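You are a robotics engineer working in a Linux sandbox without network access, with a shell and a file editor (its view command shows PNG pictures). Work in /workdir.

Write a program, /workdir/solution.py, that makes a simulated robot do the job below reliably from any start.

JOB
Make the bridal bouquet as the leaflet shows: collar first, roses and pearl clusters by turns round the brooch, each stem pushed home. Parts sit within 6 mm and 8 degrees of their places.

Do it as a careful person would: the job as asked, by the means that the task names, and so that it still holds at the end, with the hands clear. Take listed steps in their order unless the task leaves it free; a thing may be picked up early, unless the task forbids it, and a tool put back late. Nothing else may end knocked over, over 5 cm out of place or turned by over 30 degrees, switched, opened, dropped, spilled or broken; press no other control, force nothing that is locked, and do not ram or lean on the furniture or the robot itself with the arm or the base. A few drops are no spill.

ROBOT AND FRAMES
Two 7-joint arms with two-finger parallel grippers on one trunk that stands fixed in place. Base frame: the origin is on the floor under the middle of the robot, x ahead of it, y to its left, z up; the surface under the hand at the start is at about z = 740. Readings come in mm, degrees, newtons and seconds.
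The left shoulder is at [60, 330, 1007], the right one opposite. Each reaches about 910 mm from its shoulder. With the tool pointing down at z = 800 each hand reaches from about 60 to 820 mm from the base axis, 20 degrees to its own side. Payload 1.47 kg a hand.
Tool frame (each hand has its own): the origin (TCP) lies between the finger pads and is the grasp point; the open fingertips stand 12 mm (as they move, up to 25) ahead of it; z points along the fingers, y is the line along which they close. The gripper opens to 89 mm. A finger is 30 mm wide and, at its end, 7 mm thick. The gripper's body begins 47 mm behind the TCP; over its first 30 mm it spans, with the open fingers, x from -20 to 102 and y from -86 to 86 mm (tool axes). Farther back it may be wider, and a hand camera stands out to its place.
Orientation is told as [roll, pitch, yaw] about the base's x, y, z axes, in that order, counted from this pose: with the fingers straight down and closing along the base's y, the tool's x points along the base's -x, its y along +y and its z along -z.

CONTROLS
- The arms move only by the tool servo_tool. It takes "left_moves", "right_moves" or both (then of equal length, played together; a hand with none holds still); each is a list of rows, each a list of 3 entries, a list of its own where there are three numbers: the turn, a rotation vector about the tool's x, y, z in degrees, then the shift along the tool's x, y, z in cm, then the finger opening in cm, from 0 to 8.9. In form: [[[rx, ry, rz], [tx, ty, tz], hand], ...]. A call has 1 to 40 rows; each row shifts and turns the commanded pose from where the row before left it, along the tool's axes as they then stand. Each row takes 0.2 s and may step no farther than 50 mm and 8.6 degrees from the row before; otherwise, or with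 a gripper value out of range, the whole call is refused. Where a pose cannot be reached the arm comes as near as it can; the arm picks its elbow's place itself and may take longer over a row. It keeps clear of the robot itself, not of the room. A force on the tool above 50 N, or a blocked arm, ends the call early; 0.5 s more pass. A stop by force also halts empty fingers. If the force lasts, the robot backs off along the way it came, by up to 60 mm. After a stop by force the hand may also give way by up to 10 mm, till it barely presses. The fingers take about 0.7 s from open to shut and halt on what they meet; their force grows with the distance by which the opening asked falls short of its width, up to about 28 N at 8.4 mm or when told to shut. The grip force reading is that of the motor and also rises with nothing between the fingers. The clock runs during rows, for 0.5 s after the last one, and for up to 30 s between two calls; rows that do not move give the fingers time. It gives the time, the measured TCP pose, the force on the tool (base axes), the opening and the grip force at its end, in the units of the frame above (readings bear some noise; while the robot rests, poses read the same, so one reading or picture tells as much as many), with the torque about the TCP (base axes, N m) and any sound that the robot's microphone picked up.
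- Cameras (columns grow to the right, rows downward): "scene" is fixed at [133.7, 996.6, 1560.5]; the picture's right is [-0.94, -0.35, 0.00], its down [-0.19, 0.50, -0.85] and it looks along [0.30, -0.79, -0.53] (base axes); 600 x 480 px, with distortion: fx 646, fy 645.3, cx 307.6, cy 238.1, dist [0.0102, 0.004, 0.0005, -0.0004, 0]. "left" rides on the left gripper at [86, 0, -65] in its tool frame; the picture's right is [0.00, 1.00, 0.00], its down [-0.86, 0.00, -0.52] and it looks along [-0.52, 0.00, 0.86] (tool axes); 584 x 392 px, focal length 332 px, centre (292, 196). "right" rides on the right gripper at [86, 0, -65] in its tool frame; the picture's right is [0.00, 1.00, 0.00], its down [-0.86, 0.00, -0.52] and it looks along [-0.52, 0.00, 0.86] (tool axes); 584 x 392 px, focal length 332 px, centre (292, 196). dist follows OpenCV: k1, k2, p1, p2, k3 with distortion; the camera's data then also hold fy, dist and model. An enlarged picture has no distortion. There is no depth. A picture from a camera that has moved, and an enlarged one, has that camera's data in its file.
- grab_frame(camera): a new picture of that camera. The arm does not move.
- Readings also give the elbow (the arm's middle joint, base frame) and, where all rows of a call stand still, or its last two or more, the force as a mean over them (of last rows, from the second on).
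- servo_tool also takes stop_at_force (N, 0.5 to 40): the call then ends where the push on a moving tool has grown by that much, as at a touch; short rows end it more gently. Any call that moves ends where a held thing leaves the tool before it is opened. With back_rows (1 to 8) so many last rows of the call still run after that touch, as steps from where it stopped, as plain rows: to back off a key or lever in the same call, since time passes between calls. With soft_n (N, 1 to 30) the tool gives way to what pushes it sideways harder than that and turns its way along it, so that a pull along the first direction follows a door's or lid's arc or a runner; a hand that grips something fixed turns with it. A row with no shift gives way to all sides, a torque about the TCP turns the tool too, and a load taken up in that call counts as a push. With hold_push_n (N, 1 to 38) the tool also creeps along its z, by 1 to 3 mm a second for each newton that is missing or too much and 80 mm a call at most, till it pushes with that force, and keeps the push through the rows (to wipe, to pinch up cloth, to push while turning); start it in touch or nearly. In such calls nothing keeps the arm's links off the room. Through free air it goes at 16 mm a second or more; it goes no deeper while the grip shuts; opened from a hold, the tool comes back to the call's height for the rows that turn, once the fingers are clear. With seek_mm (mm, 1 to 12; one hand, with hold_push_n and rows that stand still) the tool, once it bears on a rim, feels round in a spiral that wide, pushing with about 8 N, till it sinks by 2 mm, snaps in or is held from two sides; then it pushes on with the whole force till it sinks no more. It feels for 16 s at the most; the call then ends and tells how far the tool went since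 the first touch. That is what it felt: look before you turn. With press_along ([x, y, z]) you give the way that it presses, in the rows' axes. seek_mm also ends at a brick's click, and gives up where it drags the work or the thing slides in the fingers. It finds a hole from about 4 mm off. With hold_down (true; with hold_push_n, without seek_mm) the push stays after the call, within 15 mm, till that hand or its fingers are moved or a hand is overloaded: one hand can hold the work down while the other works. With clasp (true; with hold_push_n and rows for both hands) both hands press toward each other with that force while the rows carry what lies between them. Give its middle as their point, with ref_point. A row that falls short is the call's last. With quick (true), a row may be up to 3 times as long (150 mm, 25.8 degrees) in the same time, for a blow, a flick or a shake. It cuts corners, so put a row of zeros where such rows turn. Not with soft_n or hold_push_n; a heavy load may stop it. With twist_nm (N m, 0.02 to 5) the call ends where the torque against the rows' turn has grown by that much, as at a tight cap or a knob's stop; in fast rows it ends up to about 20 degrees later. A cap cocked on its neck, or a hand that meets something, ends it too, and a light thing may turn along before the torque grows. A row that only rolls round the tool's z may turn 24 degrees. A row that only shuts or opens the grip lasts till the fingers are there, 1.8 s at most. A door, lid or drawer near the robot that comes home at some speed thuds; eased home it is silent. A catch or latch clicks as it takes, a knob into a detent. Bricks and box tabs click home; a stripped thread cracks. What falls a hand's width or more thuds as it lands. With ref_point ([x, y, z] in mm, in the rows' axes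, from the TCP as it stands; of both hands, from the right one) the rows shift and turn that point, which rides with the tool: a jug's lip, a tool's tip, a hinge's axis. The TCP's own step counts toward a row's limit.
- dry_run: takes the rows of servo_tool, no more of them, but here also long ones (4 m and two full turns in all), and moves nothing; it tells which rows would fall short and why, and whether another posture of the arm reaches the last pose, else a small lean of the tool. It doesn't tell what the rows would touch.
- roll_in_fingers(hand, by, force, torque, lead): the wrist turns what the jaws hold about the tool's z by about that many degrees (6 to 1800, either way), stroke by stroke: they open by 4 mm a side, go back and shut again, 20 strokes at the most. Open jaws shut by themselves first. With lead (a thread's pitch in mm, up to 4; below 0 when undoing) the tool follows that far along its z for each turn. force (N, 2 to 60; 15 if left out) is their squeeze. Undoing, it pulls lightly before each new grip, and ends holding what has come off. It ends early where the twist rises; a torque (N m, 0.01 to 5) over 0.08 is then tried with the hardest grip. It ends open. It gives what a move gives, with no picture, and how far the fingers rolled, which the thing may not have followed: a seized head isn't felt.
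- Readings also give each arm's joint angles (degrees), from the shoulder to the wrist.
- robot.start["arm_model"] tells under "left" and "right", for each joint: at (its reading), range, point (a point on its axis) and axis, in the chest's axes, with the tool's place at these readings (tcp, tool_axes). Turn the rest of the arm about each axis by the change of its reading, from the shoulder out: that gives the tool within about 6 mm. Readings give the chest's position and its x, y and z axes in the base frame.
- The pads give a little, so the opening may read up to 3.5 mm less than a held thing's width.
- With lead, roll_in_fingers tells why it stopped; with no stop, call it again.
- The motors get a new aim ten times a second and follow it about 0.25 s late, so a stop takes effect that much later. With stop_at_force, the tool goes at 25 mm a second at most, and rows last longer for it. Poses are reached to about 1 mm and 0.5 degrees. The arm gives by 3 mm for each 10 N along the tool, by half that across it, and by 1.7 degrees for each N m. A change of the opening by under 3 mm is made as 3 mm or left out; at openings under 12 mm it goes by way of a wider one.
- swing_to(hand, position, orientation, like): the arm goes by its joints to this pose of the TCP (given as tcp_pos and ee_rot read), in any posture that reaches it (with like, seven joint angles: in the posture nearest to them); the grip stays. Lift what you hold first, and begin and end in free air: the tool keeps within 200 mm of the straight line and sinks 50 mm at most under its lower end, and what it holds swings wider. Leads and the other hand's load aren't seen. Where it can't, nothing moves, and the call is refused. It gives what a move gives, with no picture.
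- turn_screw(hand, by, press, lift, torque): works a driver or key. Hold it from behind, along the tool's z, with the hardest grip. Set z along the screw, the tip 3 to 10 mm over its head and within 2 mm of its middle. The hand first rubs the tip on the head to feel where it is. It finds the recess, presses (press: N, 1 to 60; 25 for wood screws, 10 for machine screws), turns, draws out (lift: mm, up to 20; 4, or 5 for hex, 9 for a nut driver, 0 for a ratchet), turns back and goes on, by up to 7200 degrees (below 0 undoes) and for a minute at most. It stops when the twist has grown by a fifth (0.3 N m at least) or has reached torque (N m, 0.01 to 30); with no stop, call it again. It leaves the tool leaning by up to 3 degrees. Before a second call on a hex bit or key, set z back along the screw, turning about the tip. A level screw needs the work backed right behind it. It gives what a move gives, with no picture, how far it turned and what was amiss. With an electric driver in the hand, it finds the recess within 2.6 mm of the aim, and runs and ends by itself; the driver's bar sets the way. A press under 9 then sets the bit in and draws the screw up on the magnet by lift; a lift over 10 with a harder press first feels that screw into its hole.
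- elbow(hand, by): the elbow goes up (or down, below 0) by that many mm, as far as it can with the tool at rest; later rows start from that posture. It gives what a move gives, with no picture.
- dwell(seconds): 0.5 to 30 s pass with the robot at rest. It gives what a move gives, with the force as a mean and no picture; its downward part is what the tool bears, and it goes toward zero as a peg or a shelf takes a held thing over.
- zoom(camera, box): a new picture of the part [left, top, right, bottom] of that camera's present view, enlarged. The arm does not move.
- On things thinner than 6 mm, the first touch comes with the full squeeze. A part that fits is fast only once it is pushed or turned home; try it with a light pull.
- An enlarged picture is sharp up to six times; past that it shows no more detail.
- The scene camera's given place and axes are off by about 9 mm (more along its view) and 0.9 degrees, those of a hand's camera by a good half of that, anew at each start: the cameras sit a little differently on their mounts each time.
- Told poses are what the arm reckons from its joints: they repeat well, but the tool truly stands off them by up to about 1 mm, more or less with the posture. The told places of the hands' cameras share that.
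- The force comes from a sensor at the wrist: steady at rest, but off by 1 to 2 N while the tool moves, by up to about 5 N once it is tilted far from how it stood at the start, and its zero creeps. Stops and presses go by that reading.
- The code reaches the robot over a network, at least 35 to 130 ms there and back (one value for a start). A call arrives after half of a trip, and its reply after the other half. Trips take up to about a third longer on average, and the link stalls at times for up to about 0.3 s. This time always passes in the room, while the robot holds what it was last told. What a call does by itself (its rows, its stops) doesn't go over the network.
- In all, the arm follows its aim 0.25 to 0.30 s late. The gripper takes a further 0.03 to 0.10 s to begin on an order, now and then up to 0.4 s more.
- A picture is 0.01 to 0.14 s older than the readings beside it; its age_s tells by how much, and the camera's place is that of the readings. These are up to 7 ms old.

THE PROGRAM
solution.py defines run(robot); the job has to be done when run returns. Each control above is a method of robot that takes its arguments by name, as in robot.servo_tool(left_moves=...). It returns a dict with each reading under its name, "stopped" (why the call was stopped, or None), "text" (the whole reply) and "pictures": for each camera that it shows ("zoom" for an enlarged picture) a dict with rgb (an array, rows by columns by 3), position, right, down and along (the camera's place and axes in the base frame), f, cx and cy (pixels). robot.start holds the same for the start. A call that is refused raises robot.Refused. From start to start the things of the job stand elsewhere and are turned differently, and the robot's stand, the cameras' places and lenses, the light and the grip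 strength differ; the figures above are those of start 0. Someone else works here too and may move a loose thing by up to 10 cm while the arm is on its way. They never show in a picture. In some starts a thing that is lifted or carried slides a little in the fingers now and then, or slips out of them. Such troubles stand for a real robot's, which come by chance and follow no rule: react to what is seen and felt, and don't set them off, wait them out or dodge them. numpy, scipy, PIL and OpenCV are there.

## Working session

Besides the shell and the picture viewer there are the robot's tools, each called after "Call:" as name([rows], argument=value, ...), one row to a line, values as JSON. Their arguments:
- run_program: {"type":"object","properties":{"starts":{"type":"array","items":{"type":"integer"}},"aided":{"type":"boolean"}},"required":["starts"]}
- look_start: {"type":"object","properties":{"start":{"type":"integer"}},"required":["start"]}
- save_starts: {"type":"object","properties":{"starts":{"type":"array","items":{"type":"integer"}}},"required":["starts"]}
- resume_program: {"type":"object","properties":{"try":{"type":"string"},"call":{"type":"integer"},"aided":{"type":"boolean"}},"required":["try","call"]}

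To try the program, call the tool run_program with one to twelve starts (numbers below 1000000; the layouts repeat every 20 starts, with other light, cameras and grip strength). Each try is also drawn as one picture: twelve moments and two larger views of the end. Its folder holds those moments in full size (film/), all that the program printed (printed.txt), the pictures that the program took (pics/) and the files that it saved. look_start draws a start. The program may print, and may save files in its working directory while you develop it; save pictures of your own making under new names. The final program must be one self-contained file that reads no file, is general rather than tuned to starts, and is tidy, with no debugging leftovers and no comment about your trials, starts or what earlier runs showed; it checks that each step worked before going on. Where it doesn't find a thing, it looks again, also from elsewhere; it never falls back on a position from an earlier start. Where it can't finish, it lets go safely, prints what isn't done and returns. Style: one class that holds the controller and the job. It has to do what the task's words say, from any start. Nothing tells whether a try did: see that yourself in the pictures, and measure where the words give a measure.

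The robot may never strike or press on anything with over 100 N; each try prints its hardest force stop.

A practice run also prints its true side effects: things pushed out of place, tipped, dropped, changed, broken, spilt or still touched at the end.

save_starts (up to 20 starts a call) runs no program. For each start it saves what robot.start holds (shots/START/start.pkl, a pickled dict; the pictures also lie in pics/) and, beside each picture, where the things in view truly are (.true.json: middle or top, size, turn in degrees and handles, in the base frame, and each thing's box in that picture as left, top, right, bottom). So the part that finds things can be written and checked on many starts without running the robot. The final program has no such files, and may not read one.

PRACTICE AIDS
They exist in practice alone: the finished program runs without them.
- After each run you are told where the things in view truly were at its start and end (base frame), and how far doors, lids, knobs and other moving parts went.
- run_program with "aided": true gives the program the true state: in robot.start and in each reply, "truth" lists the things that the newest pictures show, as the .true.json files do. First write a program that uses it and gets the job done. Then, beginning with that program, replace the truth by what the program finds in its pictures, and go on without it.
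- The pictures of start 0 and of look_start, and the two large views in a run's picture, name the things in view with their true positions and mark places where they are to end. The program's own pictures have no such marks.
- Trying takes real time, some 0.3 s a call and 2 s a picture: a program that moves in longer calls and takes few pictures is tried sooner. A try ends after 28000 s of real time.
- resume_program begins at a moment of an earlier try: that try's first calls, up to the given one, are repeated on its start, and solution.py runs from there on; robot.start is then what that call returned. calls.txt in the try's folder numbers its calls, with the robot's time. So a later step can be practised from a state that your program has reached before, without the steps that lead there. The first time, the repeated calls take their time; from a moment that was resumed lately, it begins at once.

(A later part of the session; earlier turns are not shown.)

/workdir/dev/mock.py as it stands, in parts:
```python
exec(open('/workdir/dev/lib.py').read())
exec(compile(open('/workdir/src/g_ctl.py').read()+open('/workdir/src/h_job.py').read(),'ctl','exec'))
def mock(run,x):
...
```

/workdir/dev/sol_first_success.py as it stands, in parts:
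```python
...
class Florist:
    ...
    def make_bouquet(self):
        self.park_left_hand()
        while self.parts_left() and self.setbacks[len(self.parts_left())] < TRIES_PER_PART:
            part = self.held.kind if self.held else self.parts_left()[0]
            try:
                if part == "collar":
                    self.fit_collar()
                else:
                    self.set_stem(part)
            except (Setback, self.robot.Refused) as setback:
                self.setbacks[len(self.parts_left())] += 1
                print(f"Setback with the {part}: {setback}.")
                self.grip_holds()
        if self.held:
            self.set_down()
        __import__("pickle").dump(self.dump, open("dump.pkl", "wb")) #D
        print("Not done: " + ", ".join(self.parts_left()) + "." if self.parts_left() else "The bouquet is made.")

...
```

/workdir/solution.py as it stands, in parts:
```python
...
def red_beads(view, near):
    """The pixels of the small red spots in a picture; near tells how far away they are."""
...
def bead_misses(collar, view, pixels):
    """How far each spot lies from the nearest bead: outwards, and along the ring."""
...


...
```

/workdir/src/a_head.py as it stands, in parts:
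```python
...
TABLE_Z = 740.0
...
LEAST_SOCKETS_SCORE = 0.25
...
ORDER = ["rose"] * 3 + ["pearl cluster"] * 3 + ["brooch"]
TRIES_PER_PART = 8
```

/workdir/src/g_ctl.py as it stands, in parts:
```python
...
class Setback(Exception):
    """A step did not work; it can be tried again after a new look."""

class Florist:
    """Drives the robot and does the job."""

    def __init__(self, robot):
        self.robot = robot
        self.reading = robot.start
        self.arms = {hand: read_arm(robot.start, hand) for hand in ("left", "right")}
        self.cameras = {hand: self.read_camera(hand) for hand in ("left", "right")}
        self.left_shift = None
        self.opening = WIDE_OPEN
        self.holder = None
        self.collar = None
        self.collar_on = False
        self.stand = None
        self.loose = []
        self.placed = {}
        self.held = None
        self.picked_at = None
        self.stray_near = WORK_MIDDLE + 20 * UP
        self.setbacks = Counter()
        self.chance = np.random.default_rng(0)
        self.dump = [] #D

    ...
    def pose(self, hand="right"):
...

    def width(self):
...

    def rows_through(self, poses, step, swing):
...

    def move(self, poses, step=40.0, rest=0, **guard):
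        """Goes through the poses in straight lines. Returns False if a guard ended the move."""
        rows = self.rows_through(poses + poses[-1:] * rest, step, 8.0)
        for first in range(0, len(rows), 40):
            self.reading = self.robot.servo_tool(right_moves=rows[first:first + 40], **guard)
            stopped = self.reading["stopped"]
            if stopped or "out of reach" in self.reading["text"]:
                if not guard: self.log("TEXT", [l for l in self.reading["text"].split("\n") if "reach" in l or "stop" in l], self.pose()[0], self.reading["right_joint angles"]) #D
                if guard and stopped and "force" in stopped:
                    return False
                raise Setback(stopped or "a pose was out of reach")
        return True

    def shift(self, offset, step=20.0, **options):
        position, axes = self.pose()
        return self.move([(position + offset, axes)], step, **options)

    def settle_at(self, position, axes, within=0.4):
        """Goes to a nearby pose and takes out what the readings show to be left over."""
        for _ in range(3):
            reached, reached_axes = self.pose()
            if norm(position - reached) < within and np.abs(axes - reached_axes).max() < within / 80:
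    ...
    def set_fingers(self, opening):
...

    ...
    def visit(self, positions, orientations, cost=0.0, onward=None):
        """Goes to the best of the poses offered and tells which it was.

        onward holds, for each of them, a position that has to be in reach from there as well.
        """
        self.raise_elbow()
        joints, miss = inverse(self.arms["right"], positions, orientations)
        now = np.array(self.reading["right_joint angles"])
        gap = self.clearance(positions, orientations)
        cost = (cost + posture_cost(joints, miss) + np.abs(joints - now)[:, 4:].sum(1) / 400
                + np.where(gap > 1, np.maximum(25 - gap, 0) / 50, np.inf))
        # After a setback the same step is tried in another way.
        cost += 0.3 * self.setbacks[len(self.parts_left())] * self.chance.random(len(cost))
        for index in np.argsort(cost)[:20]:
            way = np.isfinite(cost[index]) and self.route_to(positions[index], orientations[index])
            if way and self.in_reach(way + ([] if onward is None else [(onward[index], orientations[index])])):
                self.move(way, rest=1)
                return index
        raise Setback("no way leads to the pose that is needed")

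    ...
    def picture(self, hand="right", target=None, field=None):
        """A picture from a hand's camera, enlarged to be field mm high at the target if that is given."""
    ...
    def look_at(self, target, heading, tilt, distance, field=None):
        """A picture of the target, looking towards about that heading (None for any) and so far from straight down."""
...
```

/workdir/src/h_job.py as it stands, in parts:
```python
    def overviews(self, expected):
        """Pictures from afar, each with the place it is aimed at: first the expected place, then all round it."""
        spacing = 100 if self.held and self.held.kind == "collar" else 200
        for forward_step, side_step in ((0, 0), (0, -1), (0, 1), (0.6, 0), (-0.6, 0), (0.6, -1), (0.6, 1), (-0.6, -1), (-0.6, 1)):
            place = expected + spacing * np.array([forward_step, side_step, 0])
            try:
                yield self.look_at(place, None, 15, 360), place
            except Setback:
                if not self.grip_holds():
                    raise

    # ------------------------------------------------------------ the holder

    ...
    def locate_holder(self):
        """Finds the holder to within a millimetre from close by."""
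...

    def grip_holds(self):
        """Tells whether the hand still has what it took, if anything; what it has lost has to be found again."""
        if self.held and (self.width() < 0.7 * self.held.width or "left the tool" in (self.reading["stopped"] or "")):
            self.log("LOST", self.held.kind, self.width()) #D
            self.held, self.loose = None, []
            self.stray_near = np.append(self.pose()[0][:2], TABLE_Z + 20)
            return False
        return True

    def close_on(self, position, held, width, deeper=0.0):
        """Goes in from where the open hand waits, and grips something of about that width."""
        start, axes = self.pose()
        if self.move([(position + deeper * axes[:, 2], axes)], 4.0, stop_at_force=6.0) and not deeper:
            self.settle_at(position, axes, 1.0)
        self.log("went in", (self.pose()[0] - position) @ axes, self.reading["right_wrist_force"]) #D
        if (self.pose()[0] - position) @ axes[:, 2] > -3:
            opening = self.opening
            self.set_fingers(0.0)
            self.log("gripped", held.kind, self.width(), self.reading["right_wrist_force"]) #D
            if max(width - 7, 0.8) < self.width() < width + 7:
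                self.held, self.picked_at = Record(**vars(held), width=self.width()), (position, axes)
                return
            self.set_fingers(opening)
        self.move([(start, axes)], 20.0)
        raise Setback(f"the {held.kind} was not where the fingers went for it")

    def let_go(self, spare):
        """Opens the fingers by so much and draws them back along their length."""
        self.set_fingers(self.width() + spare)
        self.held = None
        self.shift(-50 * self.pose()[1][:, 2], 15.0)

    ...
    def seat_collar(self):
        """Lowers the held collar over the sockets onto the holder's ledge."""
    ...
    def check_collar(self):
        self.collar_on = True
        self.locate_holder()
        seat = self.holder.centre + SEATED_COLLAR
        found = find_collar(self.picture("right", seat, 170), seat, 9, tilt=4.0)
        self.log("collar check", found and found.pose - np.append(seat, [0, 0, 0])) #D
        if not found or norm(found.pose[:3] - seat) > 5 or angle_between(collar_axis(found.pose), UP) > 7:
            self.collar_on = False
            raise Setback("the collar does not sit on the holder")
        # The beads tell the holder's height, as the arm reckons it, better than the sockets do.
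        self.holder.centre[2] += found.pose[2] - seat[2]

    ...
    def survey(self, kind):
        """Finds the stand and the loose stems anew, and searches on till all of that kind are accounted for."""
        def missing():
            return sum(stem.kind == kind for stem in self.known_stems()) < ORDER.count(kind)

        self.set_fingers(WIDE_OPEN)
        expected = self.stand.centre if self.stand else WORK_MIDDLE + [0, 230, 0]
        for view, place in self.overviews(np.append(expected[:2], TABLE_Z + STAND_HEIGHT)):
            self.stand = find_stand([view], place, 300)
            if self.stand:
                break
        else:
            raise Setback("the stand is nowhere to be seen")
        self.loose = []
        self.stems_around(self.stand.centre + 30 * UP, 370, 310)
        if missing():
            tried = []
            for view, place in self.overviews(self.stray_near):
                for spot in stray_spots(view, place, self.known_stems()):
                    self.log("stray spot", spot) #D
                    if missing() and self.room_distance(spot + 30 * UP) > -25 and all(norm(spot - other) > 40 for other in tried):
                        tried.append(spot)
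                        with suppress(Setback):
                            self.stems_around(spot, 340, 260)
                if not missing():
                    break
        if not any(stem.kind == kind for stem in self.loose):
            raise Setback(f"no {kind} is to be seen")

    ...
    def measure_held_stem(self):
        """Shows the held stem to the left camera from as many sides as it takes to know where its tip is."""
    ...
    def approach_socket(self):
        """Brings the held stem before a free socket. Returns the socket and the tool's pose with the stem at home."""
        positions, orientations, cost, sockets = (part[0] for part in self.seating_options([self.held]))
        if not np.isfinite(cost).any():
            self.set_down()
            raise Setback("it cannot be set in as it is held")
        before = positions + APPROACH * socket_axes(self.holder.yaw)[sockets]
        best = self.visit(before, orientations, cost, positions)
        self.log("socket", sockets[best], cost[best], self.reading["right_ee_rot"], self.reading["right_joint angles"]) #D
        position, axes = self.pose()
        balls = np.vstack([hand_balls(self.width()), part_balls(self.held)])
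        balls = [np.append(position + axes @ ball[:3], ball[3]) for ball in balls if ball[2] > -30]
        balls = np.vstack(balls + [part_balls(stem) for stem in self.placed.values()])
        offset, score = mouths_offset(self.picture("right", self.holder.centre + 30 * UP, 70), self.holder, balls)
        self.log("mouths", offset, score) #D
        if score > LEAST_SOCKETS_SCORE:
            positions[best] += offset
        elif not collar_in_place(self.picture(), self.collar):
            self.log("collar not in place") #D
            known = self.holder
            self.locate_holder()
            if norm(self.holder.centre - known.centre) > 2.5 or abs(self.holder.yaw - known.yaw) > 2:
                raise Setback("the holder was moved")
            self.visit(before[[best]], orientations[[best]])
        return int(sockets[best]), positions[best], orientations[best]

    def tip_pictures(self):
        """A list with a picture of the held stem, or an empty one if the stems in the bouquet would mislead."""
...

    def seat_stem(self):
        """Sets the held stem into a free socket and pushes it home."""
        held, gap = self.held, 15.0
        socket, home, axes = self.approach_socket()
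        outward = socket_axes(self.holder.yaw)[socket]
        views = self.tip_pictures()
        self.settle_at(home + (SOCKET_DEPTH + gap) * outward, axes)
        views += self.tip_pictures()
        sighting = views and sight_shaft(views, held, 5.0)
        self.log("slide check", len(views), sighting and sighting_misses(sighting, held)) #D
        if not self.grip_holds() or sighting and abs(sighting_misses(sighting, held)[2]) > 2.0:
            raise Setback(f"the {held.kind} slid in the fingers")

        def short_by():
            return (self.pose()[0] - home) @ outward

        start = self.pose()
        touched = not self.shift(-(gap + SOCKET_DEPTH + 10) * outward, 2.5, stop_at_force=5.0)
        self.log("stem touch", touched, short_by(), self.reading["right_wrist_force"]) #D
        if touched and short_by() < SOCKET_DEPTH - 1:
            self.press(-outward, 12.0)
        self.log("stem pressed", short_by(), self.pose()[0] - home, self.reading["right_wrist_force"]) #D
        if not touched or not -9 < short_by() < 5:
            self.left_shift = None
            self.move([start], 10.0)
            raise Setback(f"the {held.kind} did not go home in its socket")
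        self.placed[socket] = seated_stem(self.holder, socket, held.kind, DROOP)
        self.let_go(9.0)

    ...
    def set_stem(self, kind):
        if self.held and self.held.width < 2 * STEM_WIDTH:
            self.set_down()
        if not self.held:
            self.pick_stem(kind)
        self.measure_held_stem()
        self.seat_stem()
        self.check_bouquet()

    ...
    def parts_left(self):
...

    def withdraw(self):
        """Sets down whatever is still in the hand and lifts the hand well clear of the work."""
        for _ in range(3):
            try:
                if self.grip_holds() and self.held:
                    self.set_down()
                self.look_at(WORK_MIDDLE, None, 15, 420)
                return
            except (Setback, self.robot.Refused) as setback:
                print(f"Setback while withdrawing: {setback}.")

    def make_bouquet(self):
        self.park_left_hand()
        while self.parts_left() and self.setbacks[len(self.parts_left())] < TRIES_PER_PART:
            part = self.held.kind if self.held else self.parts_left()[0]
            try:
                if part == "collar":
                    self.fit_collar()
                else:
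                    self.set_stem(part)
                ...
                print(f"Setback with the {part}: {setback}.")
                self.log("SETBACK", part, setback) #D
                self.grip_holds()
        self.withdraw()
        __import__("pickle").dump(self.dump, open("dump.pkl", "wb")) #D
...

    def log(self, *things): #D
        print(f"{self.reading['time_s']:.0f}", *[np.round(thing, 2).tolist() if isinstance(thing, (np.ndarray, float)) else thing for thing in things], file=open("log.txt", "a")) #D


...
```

```bash
cd /workdir && python3 - <<'E'
p='src/g_ctl.py'; s=open(p).read()
s=s.replace('''class Florist:''','''class NoWay(Setback):
    """The hand cannot get to where it is wanted."""


class Florist:''')
a=s.index("    def move(self"); b=s.index("    def shift(self")
s=s[:a]+'''    def move(self, poses, step=40.0, rest=0, **guard):
        """Goes through the poses in straight lines. Returns False if a guard ended the move."""
        rows = self.rows_through(poses + poses[-1:] * rest, step, 8.0)
        for first in range(0, len(rows), 40):
            self.reading = self.robot.servo_tool(right_moves=rows[first:first + 40], **guard)
            stopped = self.reading["stopped"] or ""
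            if not guard and (stopped or "out of reach" in self.reading["text"]): self.log("TEXT", stopped, [l for l in self.reading["text"].split("\\n") if "reach" in l], self.pose()[0], self.reading["right_joint angles"]) #D
            if self.held and (self.width() < 0.7 * self.held.width or "left the tool" in stopped):
                self.held, self.loose = None, []
                self.stray_near = np.append(self.pose()[0][:2], TABLE_Z + 20)
                raise Setback("it slipped out of the fingers")
            if guard and "force" in stopped:
                return False
            if stopped:
                raise Setback(stopped)
            if "out of reach" in self.reading["text"]:
                raise NoWay("a pose was out of reach")
        return True

'''+s[b:]
s=s.replace('raise Setback("no way leads','raise NoWay("no way leads')
open(p,'w').write(s)

p='src/h_job.py'; s=open(p).read()
s=s.replace('''            try:
                yield self.look_at(place, None, 15, 360), place
            except Setback:
                if not self.grip_holds():
                    raise
''','''            with suppress(NoWay):
                yield self.look_at(place, None, 15, 360), place
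''')
a=s.index("    def grip_holds(self):"); b=s.index("    def close_on(")
s=s[:a]+s[b:]
s=s.replace('''        self.set_fingers(self.width() + spare)
        self.held = None
''','''        self.held = None
        self.set_fingers(self.width() + spare)
''')
s=s.replace("with suppress(Setback):","with suppress(NoWay):")
s=s.replace('''            except Setback:
                if not self.grip_holds():
                    raise
                continue''','''            except NoWay:
                continue''')
s=s.replace("if not self.grip_holds() or sighting and abs","if sighting and abs")
s=s.replace("if self.grip_holds() and self.held:","if self.held:")
s=s.replace('''                self.log("SETBACK", part, setback) #D
                self.grip_holds()
''','''                self.log("SETBACK", part, setback) #D
''')
s=s.replace('''        self.measure_held_stem()
        self.seat_stem()''','''        self.maybe_drop(0) #D
        self.measure_held_stem()
        self.maybe_drop(1) #D
        self.seat_stem()''')
s=s.replace('''        views = self.tip_pictures()
''','''        self.maybe_drop(2) #D
        views = self.tip_pictures()
''')
s=s.replace('''        self.locate_holder()
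        self.seat_collar()''','''        self.maybe_drop(0) #D
        self.locate_holder()
        self.maybe_drop(1) #D
        self.seat_collar()''')
s=s.replace('''    def log(self, *things): #D''','''    def maybe_drop(self, where): #D
        if not hasattr(self, "drops"): #D
            rng = np.random.default_rng(int(self.robot.start["pictures"]["scene"]["rgb"].sum())) #D
            self.drops = {(int(n), int(rng.integers(3 if n < 8 else 2))) for n in rng.choice(np.arange(1, 9), DROPS, replace=False)} #D
        if (len(self.parts_left()), where) in self.drops: #D
            self.drops.remove((len(self.parts_left()), where)) #D
            print("TEST DROP", self.held.kind, where) #D
            self.log("TEST DROP", self.held.kind, where) #D
            self.robot.servo_tool(right_moves=[[[0, 0, 0], [0, 0, 0], min(8.9, self.width() / 10 + 1.2)]] * 3) #D
            self.set_fingers(0.0) #D
            self.set_fingers(0.0) #D

    def log(self, *things): #D''')
s=s.replace('''        if score > LEAST_SOCKETS_SCORE:''','''        self.log("beads", np.sum(np.abs(bead_misses(self.collar, (v := self.picture()), red_beads(v, self.collar[:3]))[:, 0]) < 2.5)) #D
        if score > LEAST_SOCKETS_SCORE:''')
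open(p,'w').write(s)
p='src/a_head.py'; s=open(p).read()
s=s.replace("TRIES_PER_PART = 8\n","TRIES_PER_PART = 8\nDROPS = 0 #D\n")
open(p,'w').write(s)
E
cat > build.sh <<'E'
#!/bin/bash
cd /workdir
if [ "$1" = final ]; then cat src/[a-h]_*.py | grep -v '#D$' | python3 -c "
import sys,re
s=sys.stdin.read()
s=re.sub(r'\n\n\n+(    (def|#) )',r'\n\n\1',s); s=re.sub(r'\n\n\n\n+','\n\n\n',s)
print(s,end='')" > solution.py
else cat src/[a-h]_*.py | sed "s/^DROPS = 0/DROPS = ${1:-0}/" > solution.py; fi
python3 -m pyflakes solution.py 2>/dev/null || python3 -m py_compile solution.py
E
./build.sh; grep -n grip_holds solution.py
```

```text
(no output)
```

Call:
run_program(starts=[8,6,17,18,19,1])

```text
start 8: the program ran to its end; ended at 448 s after 326 calls; force stops 0; side effects: none; picture: runs/019_start8/film.png
truly, at the start (base frame, mm): bouquet holder middle [529.0, -215.0, 799.0], turned -104.0 degrees; pearl collar middle [537.0, -473.0, 761.0], turned 125.0 degrees; satin rose middle [544.0, 129.0, 788.0], turned -90.0 degrees; pearl cluster middle [469.0, 65.0, 791.0], turned -90.0 degrees; satin rose middle [544.0, -1.0, 788.0], turned -90.0 degrees; pearl cluster middle [544.0, 66.0, 791.0], turned -90.0 degrees; satin rose middle [470.0, -1.0, 788.0], turned -90.0 degrees; pearl cluster middle [469.0, 130.0, 791.0], turned -90.0 degrees; diamond brooch middle [622.0, 64.0, 797.0], turned -90.0 degrees; stem stand middle [545.0, 65.0, 753.0], turned -90.0 degrees
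truly, at the end (base frame, mm): bouquet holder middle [530.0, -215.0, 799.0], turned -104.0 degrees; pearl collar middle [531.0, -215.0, 839.0], turned -164.0 degrees; satin rose middle [496.0, -225.0, 867.0], turned 155.0 degrees; pearl cluster middle [521.0, -251.0, 870.0], turned 163.0 degrees; satin rose middle [538.0, -181.0, 867.0], turned -19.0 degrees; pearl cluster middle [503.0, -190.0, 870.0], turned 5.0 degrees; satin rose middle [555.0, -240.0, 867.0], turned 92.0 degrees; pearl cluster middle [565.0, -205.0, 870.0], turned 36.0 degrees; diamond brooch middle [532.0, -216.0, 889.0], turned 162.0 degrees; stem stand middle [545.0, 65.0, 753.0], turned -90.0 degrees; collar stand middle [587.0, -402.0, 745.0], turned -108.0 degrees
The bouquet is made.

start 6: the program ran to its end; ended at 458 s after 351 calls; force stops 0; side effects: none; picture: runs/019_start6/film.png
truly, at the start (base frame, mm): bouquet holder middle [598.0, -107.0, 799.0], turned -114.0 degrees; pearl collar middle [489.0, -367.0, 761.0], turned 171.0 degrees; satin rose middle [571.0, 196.0, 788.0], turned -97.0 degrees; pearl cluster middle [489.0, 139.0, 791.0], turned -96.0 degrees; satin rose middle [556.0, 66.0, 788.0], turned -96.0 degrees; pearl cluster middle [564.0, 132.0, 791.0], turned -97.0 degrees; satin rose middle [482.0, 74.0, 788.0], turned -96.0 degrees; pearl cluster middle [496.0, 205.0, 791.0], turned -97.0 degrees; diamond brooch middle [641.0, 122.0, 797.0], turned -97.0 degrees; stem stand middle [565.0, 131.0, 753.0], turned -96.0 degrees; collar stand middle [542.0, -309.0, 745.0], turned -108.0 degrees
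truly, at the end (base frame, mm): bouquet holder middle [598.0, -107.0, 799.0], turned -114.0 degrees; pearl collar middle [599.0, -108.0, 839.0], turned -144.0 degrees; satin rose middle [633.0, -103.0, 867.0], turned -160.0 degrees; pearl cluster middle [562.0, -110.0, 870.0], turned -103.0 degrees; satin rose middle [578.0, -79.0, 868.0], turned -175.0 degrees; pearl cluster middle [620.0, -137.0, 870.0], turned 177.0 degrees; satin rose middle [584.0, -139.0, 867.0], turned 48.0 degrees; pearl cluster middle [613.0, -74.0, 870.0], turned 132.0 degrees; diamond brooch middle [598.0, -109.0, 889.0], turned -112.0 degrees; collar stand middle [542.0, -309.0, 745.0], turned -108.0 degrees; stem stand middle [565.0, 131.0, 753.0], turned -96.0 degrees
The bouquet is made.

start 17: the program ran to its end; ended at 454 s after 321 calls; force stops 0; side effects: none; picture: runs/019_start17/film.png
truly, at the start (base frame, mm): bouquet holder middle [522.0, -45.0, 799.0], turned 154.0 degrees; pearl collar middle [503.0, -290.0, 761.0], turned -137.0 degrees; satin rose middle [499.0, 221.0, 788.0], turned -93.0 degrees; pearl cluster middle [421.0, 162.0, 791.0], turned -93.0 degrees; satin rose middle [492.0, 92.0, 788.0], turned -93.0 degrees; pearl cluster middle [496.0, 158.0, 791.0], turned -93.0 degrees; satin rose middle [419.0, 95.0, 788.0], turned -93.0 degrees; pearl cluster middle [424.0, 227.0, 791.0], turned -93.0 degrees; diamond brooch middle [574.0, 152.0, 797.0], turned -93.0 degrees; stem stand middle [497.0, 157.0, 753.0], turned -93.0 degrees; collar stand middle [557.0, -305.0, 745.0], turned -114.0 degrees
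truly, at the end (base frame, mm): bouquet holder middle [522.0, -45.0, 799.0], turned 154.0 degrees; pearl collar middle [523.0, -44.0, 839.0], turned -92.0 degrees; satin rose middle [552.0, -26.0, 867.0], turned -46.0 degrees; pearl cluster middle [556.0, -61.0, 870.0], turned 26.0 degrees; satin rose middle [524.0, -80.0, 867.0], turned 89.0 degrees; pearl cluster middle [520.0, -8.0, 870.0], turned -96.0 degrees; satin rose middle [490.0, -30.0, 867.0], turned -65.0 degrees; pearl cluster middle [491.0, -65.0, 870.0], turned -74.0 degrees; diamond brooch middle [524.0, -45.0, 890.0], turned -80.0 degrees; collar stand middle [557.0, -305.0, 745.0], turned -114.0 degrees; stem stand middle [497.0, 157.0, 753.0], turned -93.0 degrees
The bouquet is made.

start 18: the program ran to its end; ended at 405 s after 323 calls; force stops 0; side effects: none; picture: runs/019_start18/film.png
truly, at the start (base frame, mm): bouquet holder middle [487.0, -56.0, 799.0], turned -93.0 degrees; pearl collar middle [517.0, -313.0, 761.0], turned -70.0 degrees; satin rose middle [491.0, 248.0, 788.0], turned -83.0 degrees; pearl cluster middle [424.0, 175.0, 791.0], turned -83.0 degrees; satin rose middle [506.0, 119.0, 788.0], turned -83.0 degrees; pearl cluster middle [498.0, 184.0, 791.0], turned -83.0 degrees; satin rose middle [433.0, 110.0, 788.0], turned -83.0 degrees; pearl cluster middle [416.0, 240.0, 791.0], turned -83.0 degrees; diamond brooch middle [576.0, 192.0, 797.0], turned -83.0 degrees; stem stand middle [499.0, 184.0, 753.0], turned -83.0 degrees; collar stand middle [544.0, -240.0, 745.0], turned -101.0 degrees
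truly, at the end (base frame, mm): bouquet holder middle [487.0, -56.0, 799.0], turned -93.0 degrees; pearl collar middle [488.0, -56.0, 839.0], turned -25.0 degrees; satin rose middle [519.0, -41.0, 867.0], turned -53.0 degrees; pearl cluster middle [518.0, -77.0, 870.0], turned -143.0 degrees; satin rose middle [486.0, -91.0, 867.0], turned 93.0 degrees; pearl cluster middle [489.0, -19.0, 870.0], turned -73.0 degrees; satin rose middle [458.0, -37.0, 867.0], turned 158.0 degrees; pearl cluster middle [454.0, -72.0, 870.0], turned -122.0 degrees; diamond brooch middle [489.0, -55.0, 889.0], turned -84.0 degrees; collar stand middle [544.0, -240.0, 745.0], turned -101.0 degrees; stem stand middle [499.0, 184.0, 753.0], turned -83.0 degrees
The bouquet is made.

start 19: the program ran to its end; ended at 451 s after 332 calls; force stops 0; side effects: none; picture: runs/019_start19/film.png
truly, at the start (base frame, mm): bouquet holder middle [500.0, -133.0, 799.0], turned 68.0 degrees; pearl collar middle [503.0, -381.0, 761.0], turned -20.0 degrees; satin rose middle [494.0, 229.0, 788.0], turned -90.0 degrees; pearl cluster middle [419.0, 165.0, 791.0], turned -90.0 degrees; satin rose middle [494.0, 99.0, 788.0], turned -90.0 degrees; pearl cluster middle [494.0, 165.0, 791.0], turned -90.0 degrees; satin rose middle [420.0, 99.0, 788.0], turned -90.0 degrees; pearl cluster middle [419.0, 230.0, 791.0], turned -90.0 degrees; diamond brooch middle [572.0, 164.0, 797.0], turned -90.0 degrees; stem stand middle [495.0, 165.0, 753.0], turned -90.0 degrees; collar stand middle [553.0, -307.0, 745.0], turned -88.0 degrees
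truly, at the end (base frame, mm): bouquet holder middle [500.0, -133.0, 799.0], turned 68.0 degrees; pearl collar middle [501.0, -133.0, 839.0], turned 25.0 degrees; satin rose middle [465.0, -138.0, 867.0], turned 114.0 degrees; pearl cluster middle [477.0, -103.0, 870.0], turned -160.0 degrees; satin rose middle [522.0, -160.0, 867.0], turned 89.0 degrees; pearl cluster middle [486.0, -167.0, 870.0], turned -69.0 degrees; satin rose middle [513.0, -100.0, 867.0], turned -27.0 degrees; pearl cluster middle [537.0, -128.0, 870.0], turned -133.0 degrees; diamond brooch middle [503.0, -133.0, 889.0], turned 164.0 degrees; collar stand middle [553.0, -307.0, 745.0], turned -88.0 degrees; stem stand middle [495.0, 165.0, 753.0], turned -90.0 degrees
The bouquet is made.

start 1: the program ran to its end; ended at 317 s after 458 calls; force stops 0; side effects: none; picture: runs/019_start1/film.png
truly, at the start (base frame, mm): bouquet holder middle [514.0, -160.0, 799.0], turned -37.0 degrees; pearl collar middle [524.0, -471.0, 758.0], turned 26.0 degrees; satin rose middle [444.0, 129.0, 788.0], turned -90.0 degrees; pearl cluster middle [369.0, 65.0, 791.0], turned -90.0 degrees; satin rose middle [444.0, -1.0, 788.0], turned -90.0 degrees; pearl cluster middle [444.0, 66.0, 791.0], turned -90.0 degrees; satin rose middle [370.0, -1.0, 788.0], turned -90.0 degrees; pearl cluster middle [369.0, 130.0, 791.0], turned -90.0 degrees; diamond brooch middle [522.0, 64.0, 797.0], turned -90.0 degrees; stem stand middle [445.0, 65.0, 753.0], turned -90.0 degrees; collar stand middle [512.0, -373.0, 745.0], turned -65.0 degrees; bouquet leaflet middle [799.0, 56.0, 873.0], turned -103.0 degrees
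truly, at the end (base frame, mm): bouquet holder middle [514.0, -160.0, 799.0], turned -37.0 degrees; pearl collar middle [384.0, -165.0, 751.0], turned 103.0 degrees; satin rose middle [444.0, 129.0, 788.0], turned -90.0 degrees; pearl cluster middle [369.0, 65.0, 791.0], turned -90.0 degrees; satin rose middle [444.0, -1.0, 788.0], turned -90.0 degrees; pearl cluster middle [444.0, 66.0, 791.0], turned -90.0 degrees; satin rose middle [370.0, -1.0, 788.0], turned -90.0 degrees; pearl cluster middle [369.0, 130.0, 791.0], turned -90.0 degrees; diamond brooch middle [522.0, 64.0, 797.0], turned -90.0 degrees; stem stand middle [445.0, 65.0, 753.0], turned -90.0 degrees; bouquet leaflet middle [799.0, 56.0, 873.0], turned -103.0 degrees; collar stand middle [512.0, -373.0, 745.0], turned -65.0 degrees
Setback with the collar: it slipped out of the fingers.
Setback with the collar: the collar is nowhere to be seen.
Setback with the collar: the collar is nowhere to be seen.
Setback with the collar: the collar is nowhere to be seen.
Setback with the collar: the collar is nowhere to be seen.
Setback with the collar: the collar is nowhere to be seen.
Setback with the collar: the collar is nowhere to be seen.
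Setback with the collar: the collar is nowhere to be seen.
Not done: collar, rose, rose, rose, pearl cluster, pearl cluster, pearl cluster, brooch.
```

```bash
cd /workdir && cat build.sh && wc -l src/*.py && ls runs | tail -20 && cat runs/019_start1/log.txt | tail -60
```

```text
#!/bin/bash
cd /workdir
if [ "$1" = final ]; then cat src/[a-h]_*.py | grep -v '#D$' | python3 -c "
import sys,re
s=sys.stdin.read()
s=re.sub(r'\n\n\n+(    (def|#) )',r'\n\n\1',s); s=re.sub(r'\n\n\n\n+','\n\n\n',s)
print(s,end='')" > solution.py
else cat src/[a-h]_*.py | sed "s/^DROPS = 0/DROPS = ${1:-0}/" > solution.py; fi
python3 -m pyflakes solution.py 2>/dev/null || python3 -m py_compile solution.py
   57 src/a_head.py
  201 src/b_geom.py
   73 src/c_vision.py
   97 src/d_collar.py
   89 src/e_holder.py
  217 src/f_stems.py
  258 src/g_ctl.py
  512 src/h_job.py
 1504 total
017_start20
017_start3
017_start5
017_start6
017_start8
017_start9
018_start10
018_start11
018_start13
018_start3
018_start5
018_start6
018_start8
018_start9
019_start1
019_start17
019_start18
019_start19
019_start6
019_start8
9 holder [512.26, -160.54, 823.3] -36.66 0.48 [-0.74, 1.46, 0.0]
31 calibration [-0.39, 0.09, 6.67, -0.31, 0.14, 0.1] [522.84, -471.57, 760.04, 12.87, 6.26, 0.68] 0.14
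38 collar before grip [-0.12, -0.12, 0.03, 0.1, -0.3, -0.05] 20 0 [-2.5, 24.1, -22.2, 109.1, 20.8, 61.2, 23.7]
41 went in [-0.38, -0.57, -0.04] [-0.5, -0.1, -0.1]
43 gripped collar 58.4 [-0.3, -0.3, 0.0]
48 holder [513.48, -160.77, 823.3] -36.78 0.39 [1.21, -0.23, 0.0]
51 TEXT stopped in row 4 (right hand): the held thing left the tool; the commanded pose is now the measured one [] [513.7, -161.1, 910.6] [22.1, 6.4, -1.8, 118.8, 0.3, 55.0, 35.1]
51 SETBACK collar it slipped out of the fingers
55 holder [512.25, -160.76, 823.3] -36.9 0.51 [-1.23, 0.01, 0.0]
88 SETBACK collar the collar is nowhere to be seen
92 holder [512.22, -160.31, 823.3] -36.84 0.44 [-0.03, 0.45, 0.0]
124 SETBACK collar the collar is nowhere to be seen
127 holder [512.53, -160.74, 823.3] -36.78 0.44 [0.3, -0.43, 0.0]
159 SETBACK collar the collar is nowhere to be seen
162 holder [512.26, -160.98, 823.3] -36.87 0.54 [-0.26, -0.25, 0.0]
195 SETBACK collar the collar is nowhere to be seen
199 holder [512.17, -160.93, 823.3] -36.82 0.48 [-0.1, 0.05, 0.0]
234 SETBACK collar the collar is nowhere to be seen
238 holder [512.63, -160.64, 823.3] -36.91 0.56 [0.46, 0.29, 0.0]
271 SETBACK collar the collar is nowhere to be seen
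276 holder [513.24, -161.62, 823.3] -36.73 0.47 [0.61, -0.97, 0.0]
314 SETBACK collar the collar is nowhere to be seen
```

```bash
cd /workdir && cat src/a_head.py src/b_geom.py
```

```text
"""Makes the bridal bouquet in the leaflet's order: collar, three roses, three pearl clusters, brooch.

The right hand does the work and finds things with its own camera. The left hand stands aside;
its camera gives a second view of each held stem. Lengths are in mm, angles in degrees.
"""
from collections import Counter
from contextlib import suppress
from itertools import product
from types import SimpleNamespace as Record

import cv2
import numpy as np
from scipy.ndimage import map_coordinates
from scipy.optimize import least_squares, minimize
from scipy.spatial.transform import Rotation

UP = np.array([0.0, 0.0, 1.0])
TOOL_DOWN = np.diag([-1.0, 1.0, -1.0])
WIDE_OPEN = 89.0
SPINS = 24
# Along this way of the tool frame the camera sees past whatever the hand holds.
SIGHT_PAST_LOAD = np.array([-0.19, 0.5, 1.0])
TABLE_Z = 740.0
WORK_MIDDLE = np.array([480.0, -150.0, TABLE_Z])
INSPECTION_PLACE = np.array([470.0, -20.0, 960.0])

# The holder is located by the point where its sockets' axes meet.
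HOLDER_HEIGHT = 83.3
HOLDER_FOOT_RADIUS = 55.0
LEDGE_RADIUS, LEDGE_RISE = 31.25, 5.0
SOCKET_TILT, SOCKET_MOUTH, SOCKET_DEPTH = 36.0, 35.0, 20.0
DROOP = 3.0
APPROACH = SOCKET_DEPTH + 30.0
MOUTH_RADII = (6.33, 4.93)
MIDDLE_SOCKET = 6
LEAST_SOCKETS_SCORE = 0.25

# The collar is located by the middle of its ring of red beads.
BEAD_COUNT, BEAD_RING, BEAD_SIZE = 28, 50.0, 3.6
BEAD_RISE = 13.0
SEATED_COLLAR = (LEDGE_RISE + BEAD_RISE) * UP
COLLAR_RADIUS, HUB_WIDTH = 68.0, 60.0

STAND_HEIGHT = 26.0
STAND_HOLE_DEPTH = 20.0
STEM_WIDTH = 4.7
LEAST_STEM_SCORE = 0.3
# For each kind of stem: from its tip to the middle of its head, the head's radius, and how far
# the stem may point towards one finger when the head is gripped.
KINDS = {
    "rose": Record(length=73.0, radius=19.0, skew=12),
    "pearl cluster": Record(length=72.0, radius=17.0, skew=36),
    "brooch": Record(length=97.0, radius=18.0, skew=0),
}
ORDER = ["rose"] * 3 + ["pearl cluster"] * 3 + ["brooch"]
TRIES_PER_PART = 8
DROPS = 0 #D


# ---------------------------------------------------------------- geometry

def unit(v):
    v = np.asarray(v, float)
    return v / np.linalg.norm(v, axis=-1, keepdims=True)


def norm(v):
    return np.linalg.norm(v, axis=-1)


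def ramp(values, low, high):
    return np.clip((values - low) / (high - low), 0, 1)


def angle_between(a, b):
    return np.degrees(np.arccos(np.clip(np.sum(unit(a) * unit(b), axis=-1), -1, 1)))


def direction(heading, tilt):
    """Unit vector that leans from straight up by tilt, towards heading."""
    heading, tilt = np.broadcast_arrays(np.radians(heading), np.radians(tilt))
    return np.stack([np.cos(heading) * np.sin(tilt), np.sin(heading) * np.sin(tilt), np.cos(tilt)], -1)


def turn(rotation_vector):
    return Rotation.from_rotvec(rotation_vector, degrees=True).as_matrix()


def orientation(roll, pitch, yaw):
    return Rotation.from_euler("xyz", [roll, pitch, yaw], degrees=True).as_matrix() @ TOOL_DOWN


def frame_along(axis):
    """A rotation whose z is the given axis."""
    side = unit(np.cross(axis, [1.0, 0, 0] if abs(axis[0]) < 0.9 else [0, 1.0, 0]))
    return np.column_stack([np.cross(side, axis), side, axis])


def orientations_aiming(tool_vector, world_vector):
    """The tool orientations that put a vector of the tool along a vector of the room, spun evenly about it."""
    spins = turn(np.arange(SPINS)[:, None] * 360 / SPINS * UP)
    return frame_along(unit(world_vector)) @ spins @ frame_along(unit(tool_vector)).T


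def circle(centre, axis, radius, count, phase=0.0):
    return centre + radius * direction(phase + np.arange(count) * 360 / count, 90) @ frame_along(axis).T


def grid(centre, reach, step):
    """Rows of points that cover a level square round a point."""
    steps = np.arange(-round(reach / step), round(reach / step) + 1) * step
    return centre + np.stack(np.meshgrid(steps, steps, [0.0]), -1).reshape(-1, 3)


def segment_distance(points, a, b):
    span = b - a
    share = np.clip((points - a) @ span / max(span @ span, 1e-9), 0, 1)
    return norm(points - a - share[..., None] * span)


def cylinder_distance(points, centre, axis, radius, half_height):
    along = (points - centre) @ axis
    out = norm(points - centre - along[..., None] * axis) - radius
    over = np.abs(along) - half_height
    return np.hypot(np.maximum(out, 0), np.maximum(over, 0)) + np.minimum(np.maximum(out, over), 0)


def box_distance(points, centre, axes, half_size):
    out = np.abs((points - centre) @ axes) - half_size
    return norm(np.maximum(out, 0)) + np.minimum(out.max(-1), 0)


def hidden(eyes, points, balls):
    """For rows of sight lines: whether one of the balls (x, y, z, radius) stands in the way."""
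    balls = np.reshape(balls, (-1, 1, 4))
    span, middles = points - eyes, balls[..., :3] - eyes
    share = np.clip(np.sum(middles * span, -1) / np.sum(span * span, -1), 0, 1)
    return np.any(norm(middles - share[..., None] * span) < balls[..., 3], 0)


def fingertip_reach(opening):
    """How far the fingertips stand ahead of the TCP; they swing forward as they close."""
    return np.interp(opening, [0, 20, 37, 60, 75, 89], [24.5, 25, 24.2, 21, 17, 12])


def hand_balls(opening):
    """The hand as balls (x, y, z, radius) in the tool frame."""
    tip, pad = fingertip_reach(opening), opening / 2
    finger = [(x, pad + 3.5, tip - back, 3.5) for x in (-11.5, -4, 4, 11.5) for back in (3.5, 9)]
    finger += [(x, pad + 7, tip - back, 7.5) for x in (-8, 8) for back in (18, 27, 36)]
    finger += [(0, pad + 4, tip - 46, 14), (0, 38 + 0.35 * opening, tip - 60, 11),
               (0, 45 + 0.37 * opening, tip - 75, 12)]
    half = finger + [(0, y, z, r) for y in (11, 33) for z, r in ((-67, 23), (-92, 26))] + [(0, 16, -125, 36)]
    middle = [(0, 0, -170, 45), (0, 0, -220, 50), (-46, 0, -100, 24), (86, 0, -70, 21), (58, 0, -95, 11)]
    return np.vstack([half, np.array(half) * [1, -1, 1, 1], middle])


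def part_balls(part):
    """A stem, or the held collar, as balls."""
    if part.kind == "collar":
        rims = [circle(part.centre - drop * part.axis, part.axis, radius, 16) for radius, drop in ((60, 0), (24, 6))]
        return np.column_stack([np.vstack(rims), np.full(32, 8.0)])
    shaft = [np.append(part.tip + along * part.axis, 3.0) for along in np.arange(3, KINDS[part.kind].length, 9)]
    return np.array(shaft + [np.append(part.head, KINDS[part.kind].radius)])


def head_balls(stems, margin):
    return [np.append(stem.head, KINDS[stem.kind].radius + margin) for stem in stems]


def make_stem(kind, tip, axis, sunk=0.0):
    """A stem's axis runs from its tip to its head; sunk is how deep it stands in a hole."""
    return Record(kind=kind, tip=tip, axis=axis, head=tip + KINDS[kind].length * axis, sunk=sunk)


def poses_for(pairs):
    """For pairs of a stem in the tool frame and one in the room: the tool poses that make the two the same."""
    positions, orientations = [], []
    for held, stem in pairs:
        orientations.append(orientations_aiming(held.axis, stem.axis))
        positions.append(stem.tip - orientations[-1] @ held.tip)
    return np.concatenate(positions), np.concatenate(orientations)


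def head_grips(kind):
    """Ways to hold a stem by its head, as stems in the tool frame, and how little each is liked.

    The stem may be pitched towards the camera's side or away from it, and skewed towards a finger.
    """
    size, grips, cost = KINDS[kind], [], []
    for pitch, skew, ahead in product(range(-108, 109, 12), range(-size.skew, size.skew + 1, 12), (5, 11, 16)):
        if abs(pitch) < 50 or abs(skew) < 20:
            axis = -turn([0, pitch, 0]) @ turn([-skew, 0, 0]) @ UP
            grips.append(make_stem(kind, ahead * UP - size.length * axis, axis))
            cost.append(((pitch - 12) / 90) ** 2 + 0.3 * min(-pitch / 12, 2) * (pitch < 0) + abs(skew) / 40 + (ahead / 20) ** 2)
    return Record(stems=grips, cost=np.array(cost), width=2 * size.radius, deeper=0.0)


def shaft_grips(kind):
    """Ways to hold a lying stem by its shaft, with the ends of the fingers, which go deeper if there is room."""
    grips, cost = [], []
    for pitch, side, along, deep in product(range(66, 139, 6), (1, -1), (8, 16, 24, 32), (0, 3, 6)):
        axis = -turn([0, side * pitch, 0]) @ UP
        grips.append(make_stem(kind, (fingertip_reach(0) - deep) * UP - along * axis, axis))
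        cost.append(2 - deep / 4 - along / 40 + max(pitch - 102, 0) / 24)
    return Record(stems=grips, cost=np.array(cost), width=STEM_WIDTH, deeper=6.0)


# ---------------------------------------------------------------- the arms' joints

def read_arm(start, hand):
    model = start["arm_model"][hand]
    chest, origin = np.array(start["chest axes"]).T, np.array(start["chest position"])
    return Record(at=np.array(model["at"]), points=np.array(model["point"]) @ chest.T + origin,
                  axes=unit(np.array(model["axis"]) @ chest.T), tcp=chest @ model["tcp"] + origin,
                  tool=Rotation.from_matrix(chest @ np.array(model["tool_axes"]).T).as_matrix())


def forward(arm, joints):
    """For rows of joint angles: the TCP, the tool's axes, and each joint's point and axis."""
    count = len(joints)
    rotation, shift = np.tile(np.eye(3), (count, 1, 1)), np.zeros((count, 3))
    points, axes = np.empty((count, 7, 3)), np.empty((count, 7, 3))
    change = np.radians(joints - arm.at)[..., None, None]
    for j in range(7):
        points[:, j], axes[:, j] = rotation @ arm.points[j] + shift, rotation @ arm.axes[j]
        cross = np.cross(np.eye(3), arm.axes[j])
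        rotation = rotation @ (np.eye(3) + np.sin(change[:, j]) * cross + (1 - np.cos(change[:, j])) * (cross @ cross))
        shift = points[:, j] - rotation @ arm.points[j]
    return rotation @ arm.tcp + shift, rotation @ arm.tool, points, axes


def inverse(arm, positions, orientations):
    """Joint angles with the elbow up for rows of poses, and by how much each pose is missed."""
    free, scale = [0, 1, 3, 4, 5], 300.0
    wrist = positions - 250 * orientations[:, :, 2] - arm.points[0]
    joints = np.tile([0.0, 0, 0, 100, 0, 80, 0], (len(positions), 1))
    joints[:, 0] = np.degrees(np.arctan2(wrist[:, 1], wrist[:, 0])) * arm.axes[0][2]
    for _ in range(14):
        tcp, tool, points, axes = forward(arm, joints)
        miss = np.hstack([(positions - tcp) / scale, orientations[:, :, 2] - tool[:, :, 2]])
        slopes = np.concatenate([np.cross(axes, tcp[:, None] - points) / scale,
                                 np.cross(axes, tool[:, None, :, 2])], 2)[:, free]
        step = np.linalg.solve(slopes @ slopes.transpose(0, 2, 1) + 1e-3 * np.eye(5), slopes @ miss[..., None])[..., 0]
        joints[:, free] += np.degrees(step / np.maximum(1, np.abs(step).max(1, keepdims=True) / 0.4))
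    now, wanted = tool[:, :, 0], orientations[:, :, 0]
    joints[:, 6] = np.degrees(np.arctan2(np.sum(np.cross(now, wanted) * axes[:, 6], 1), np.sum(now * wanted, 1)))
    return joints, norm(miss) * scale


def posture_cost(joints, miss):
    """Zero for an easy posture, one near a limit of a joint, infinite where it is out of reach."""
    easy_low = np.array([-90, -35, -1, 60, -70, 35, -135])
    easy_high = np.array([110, 50, 1, 140, 70, 125, 135])
    hard_low = np.array([-130, -70, -2, 35, -115, 8, -171])
    hard_high = np.array([150, 85, 2, 176, 115, 160, 171])
    strain = np.maximum((easy_low - joints) / (easy_low - hard_low), (joints - easy_high) / (hard_high - easy_high))
    return np.where((miss < 1.5) & (strain.max(1) < 1), np.sum(np.maximum(strain, 0) ** 2, 1), np.inf)
```

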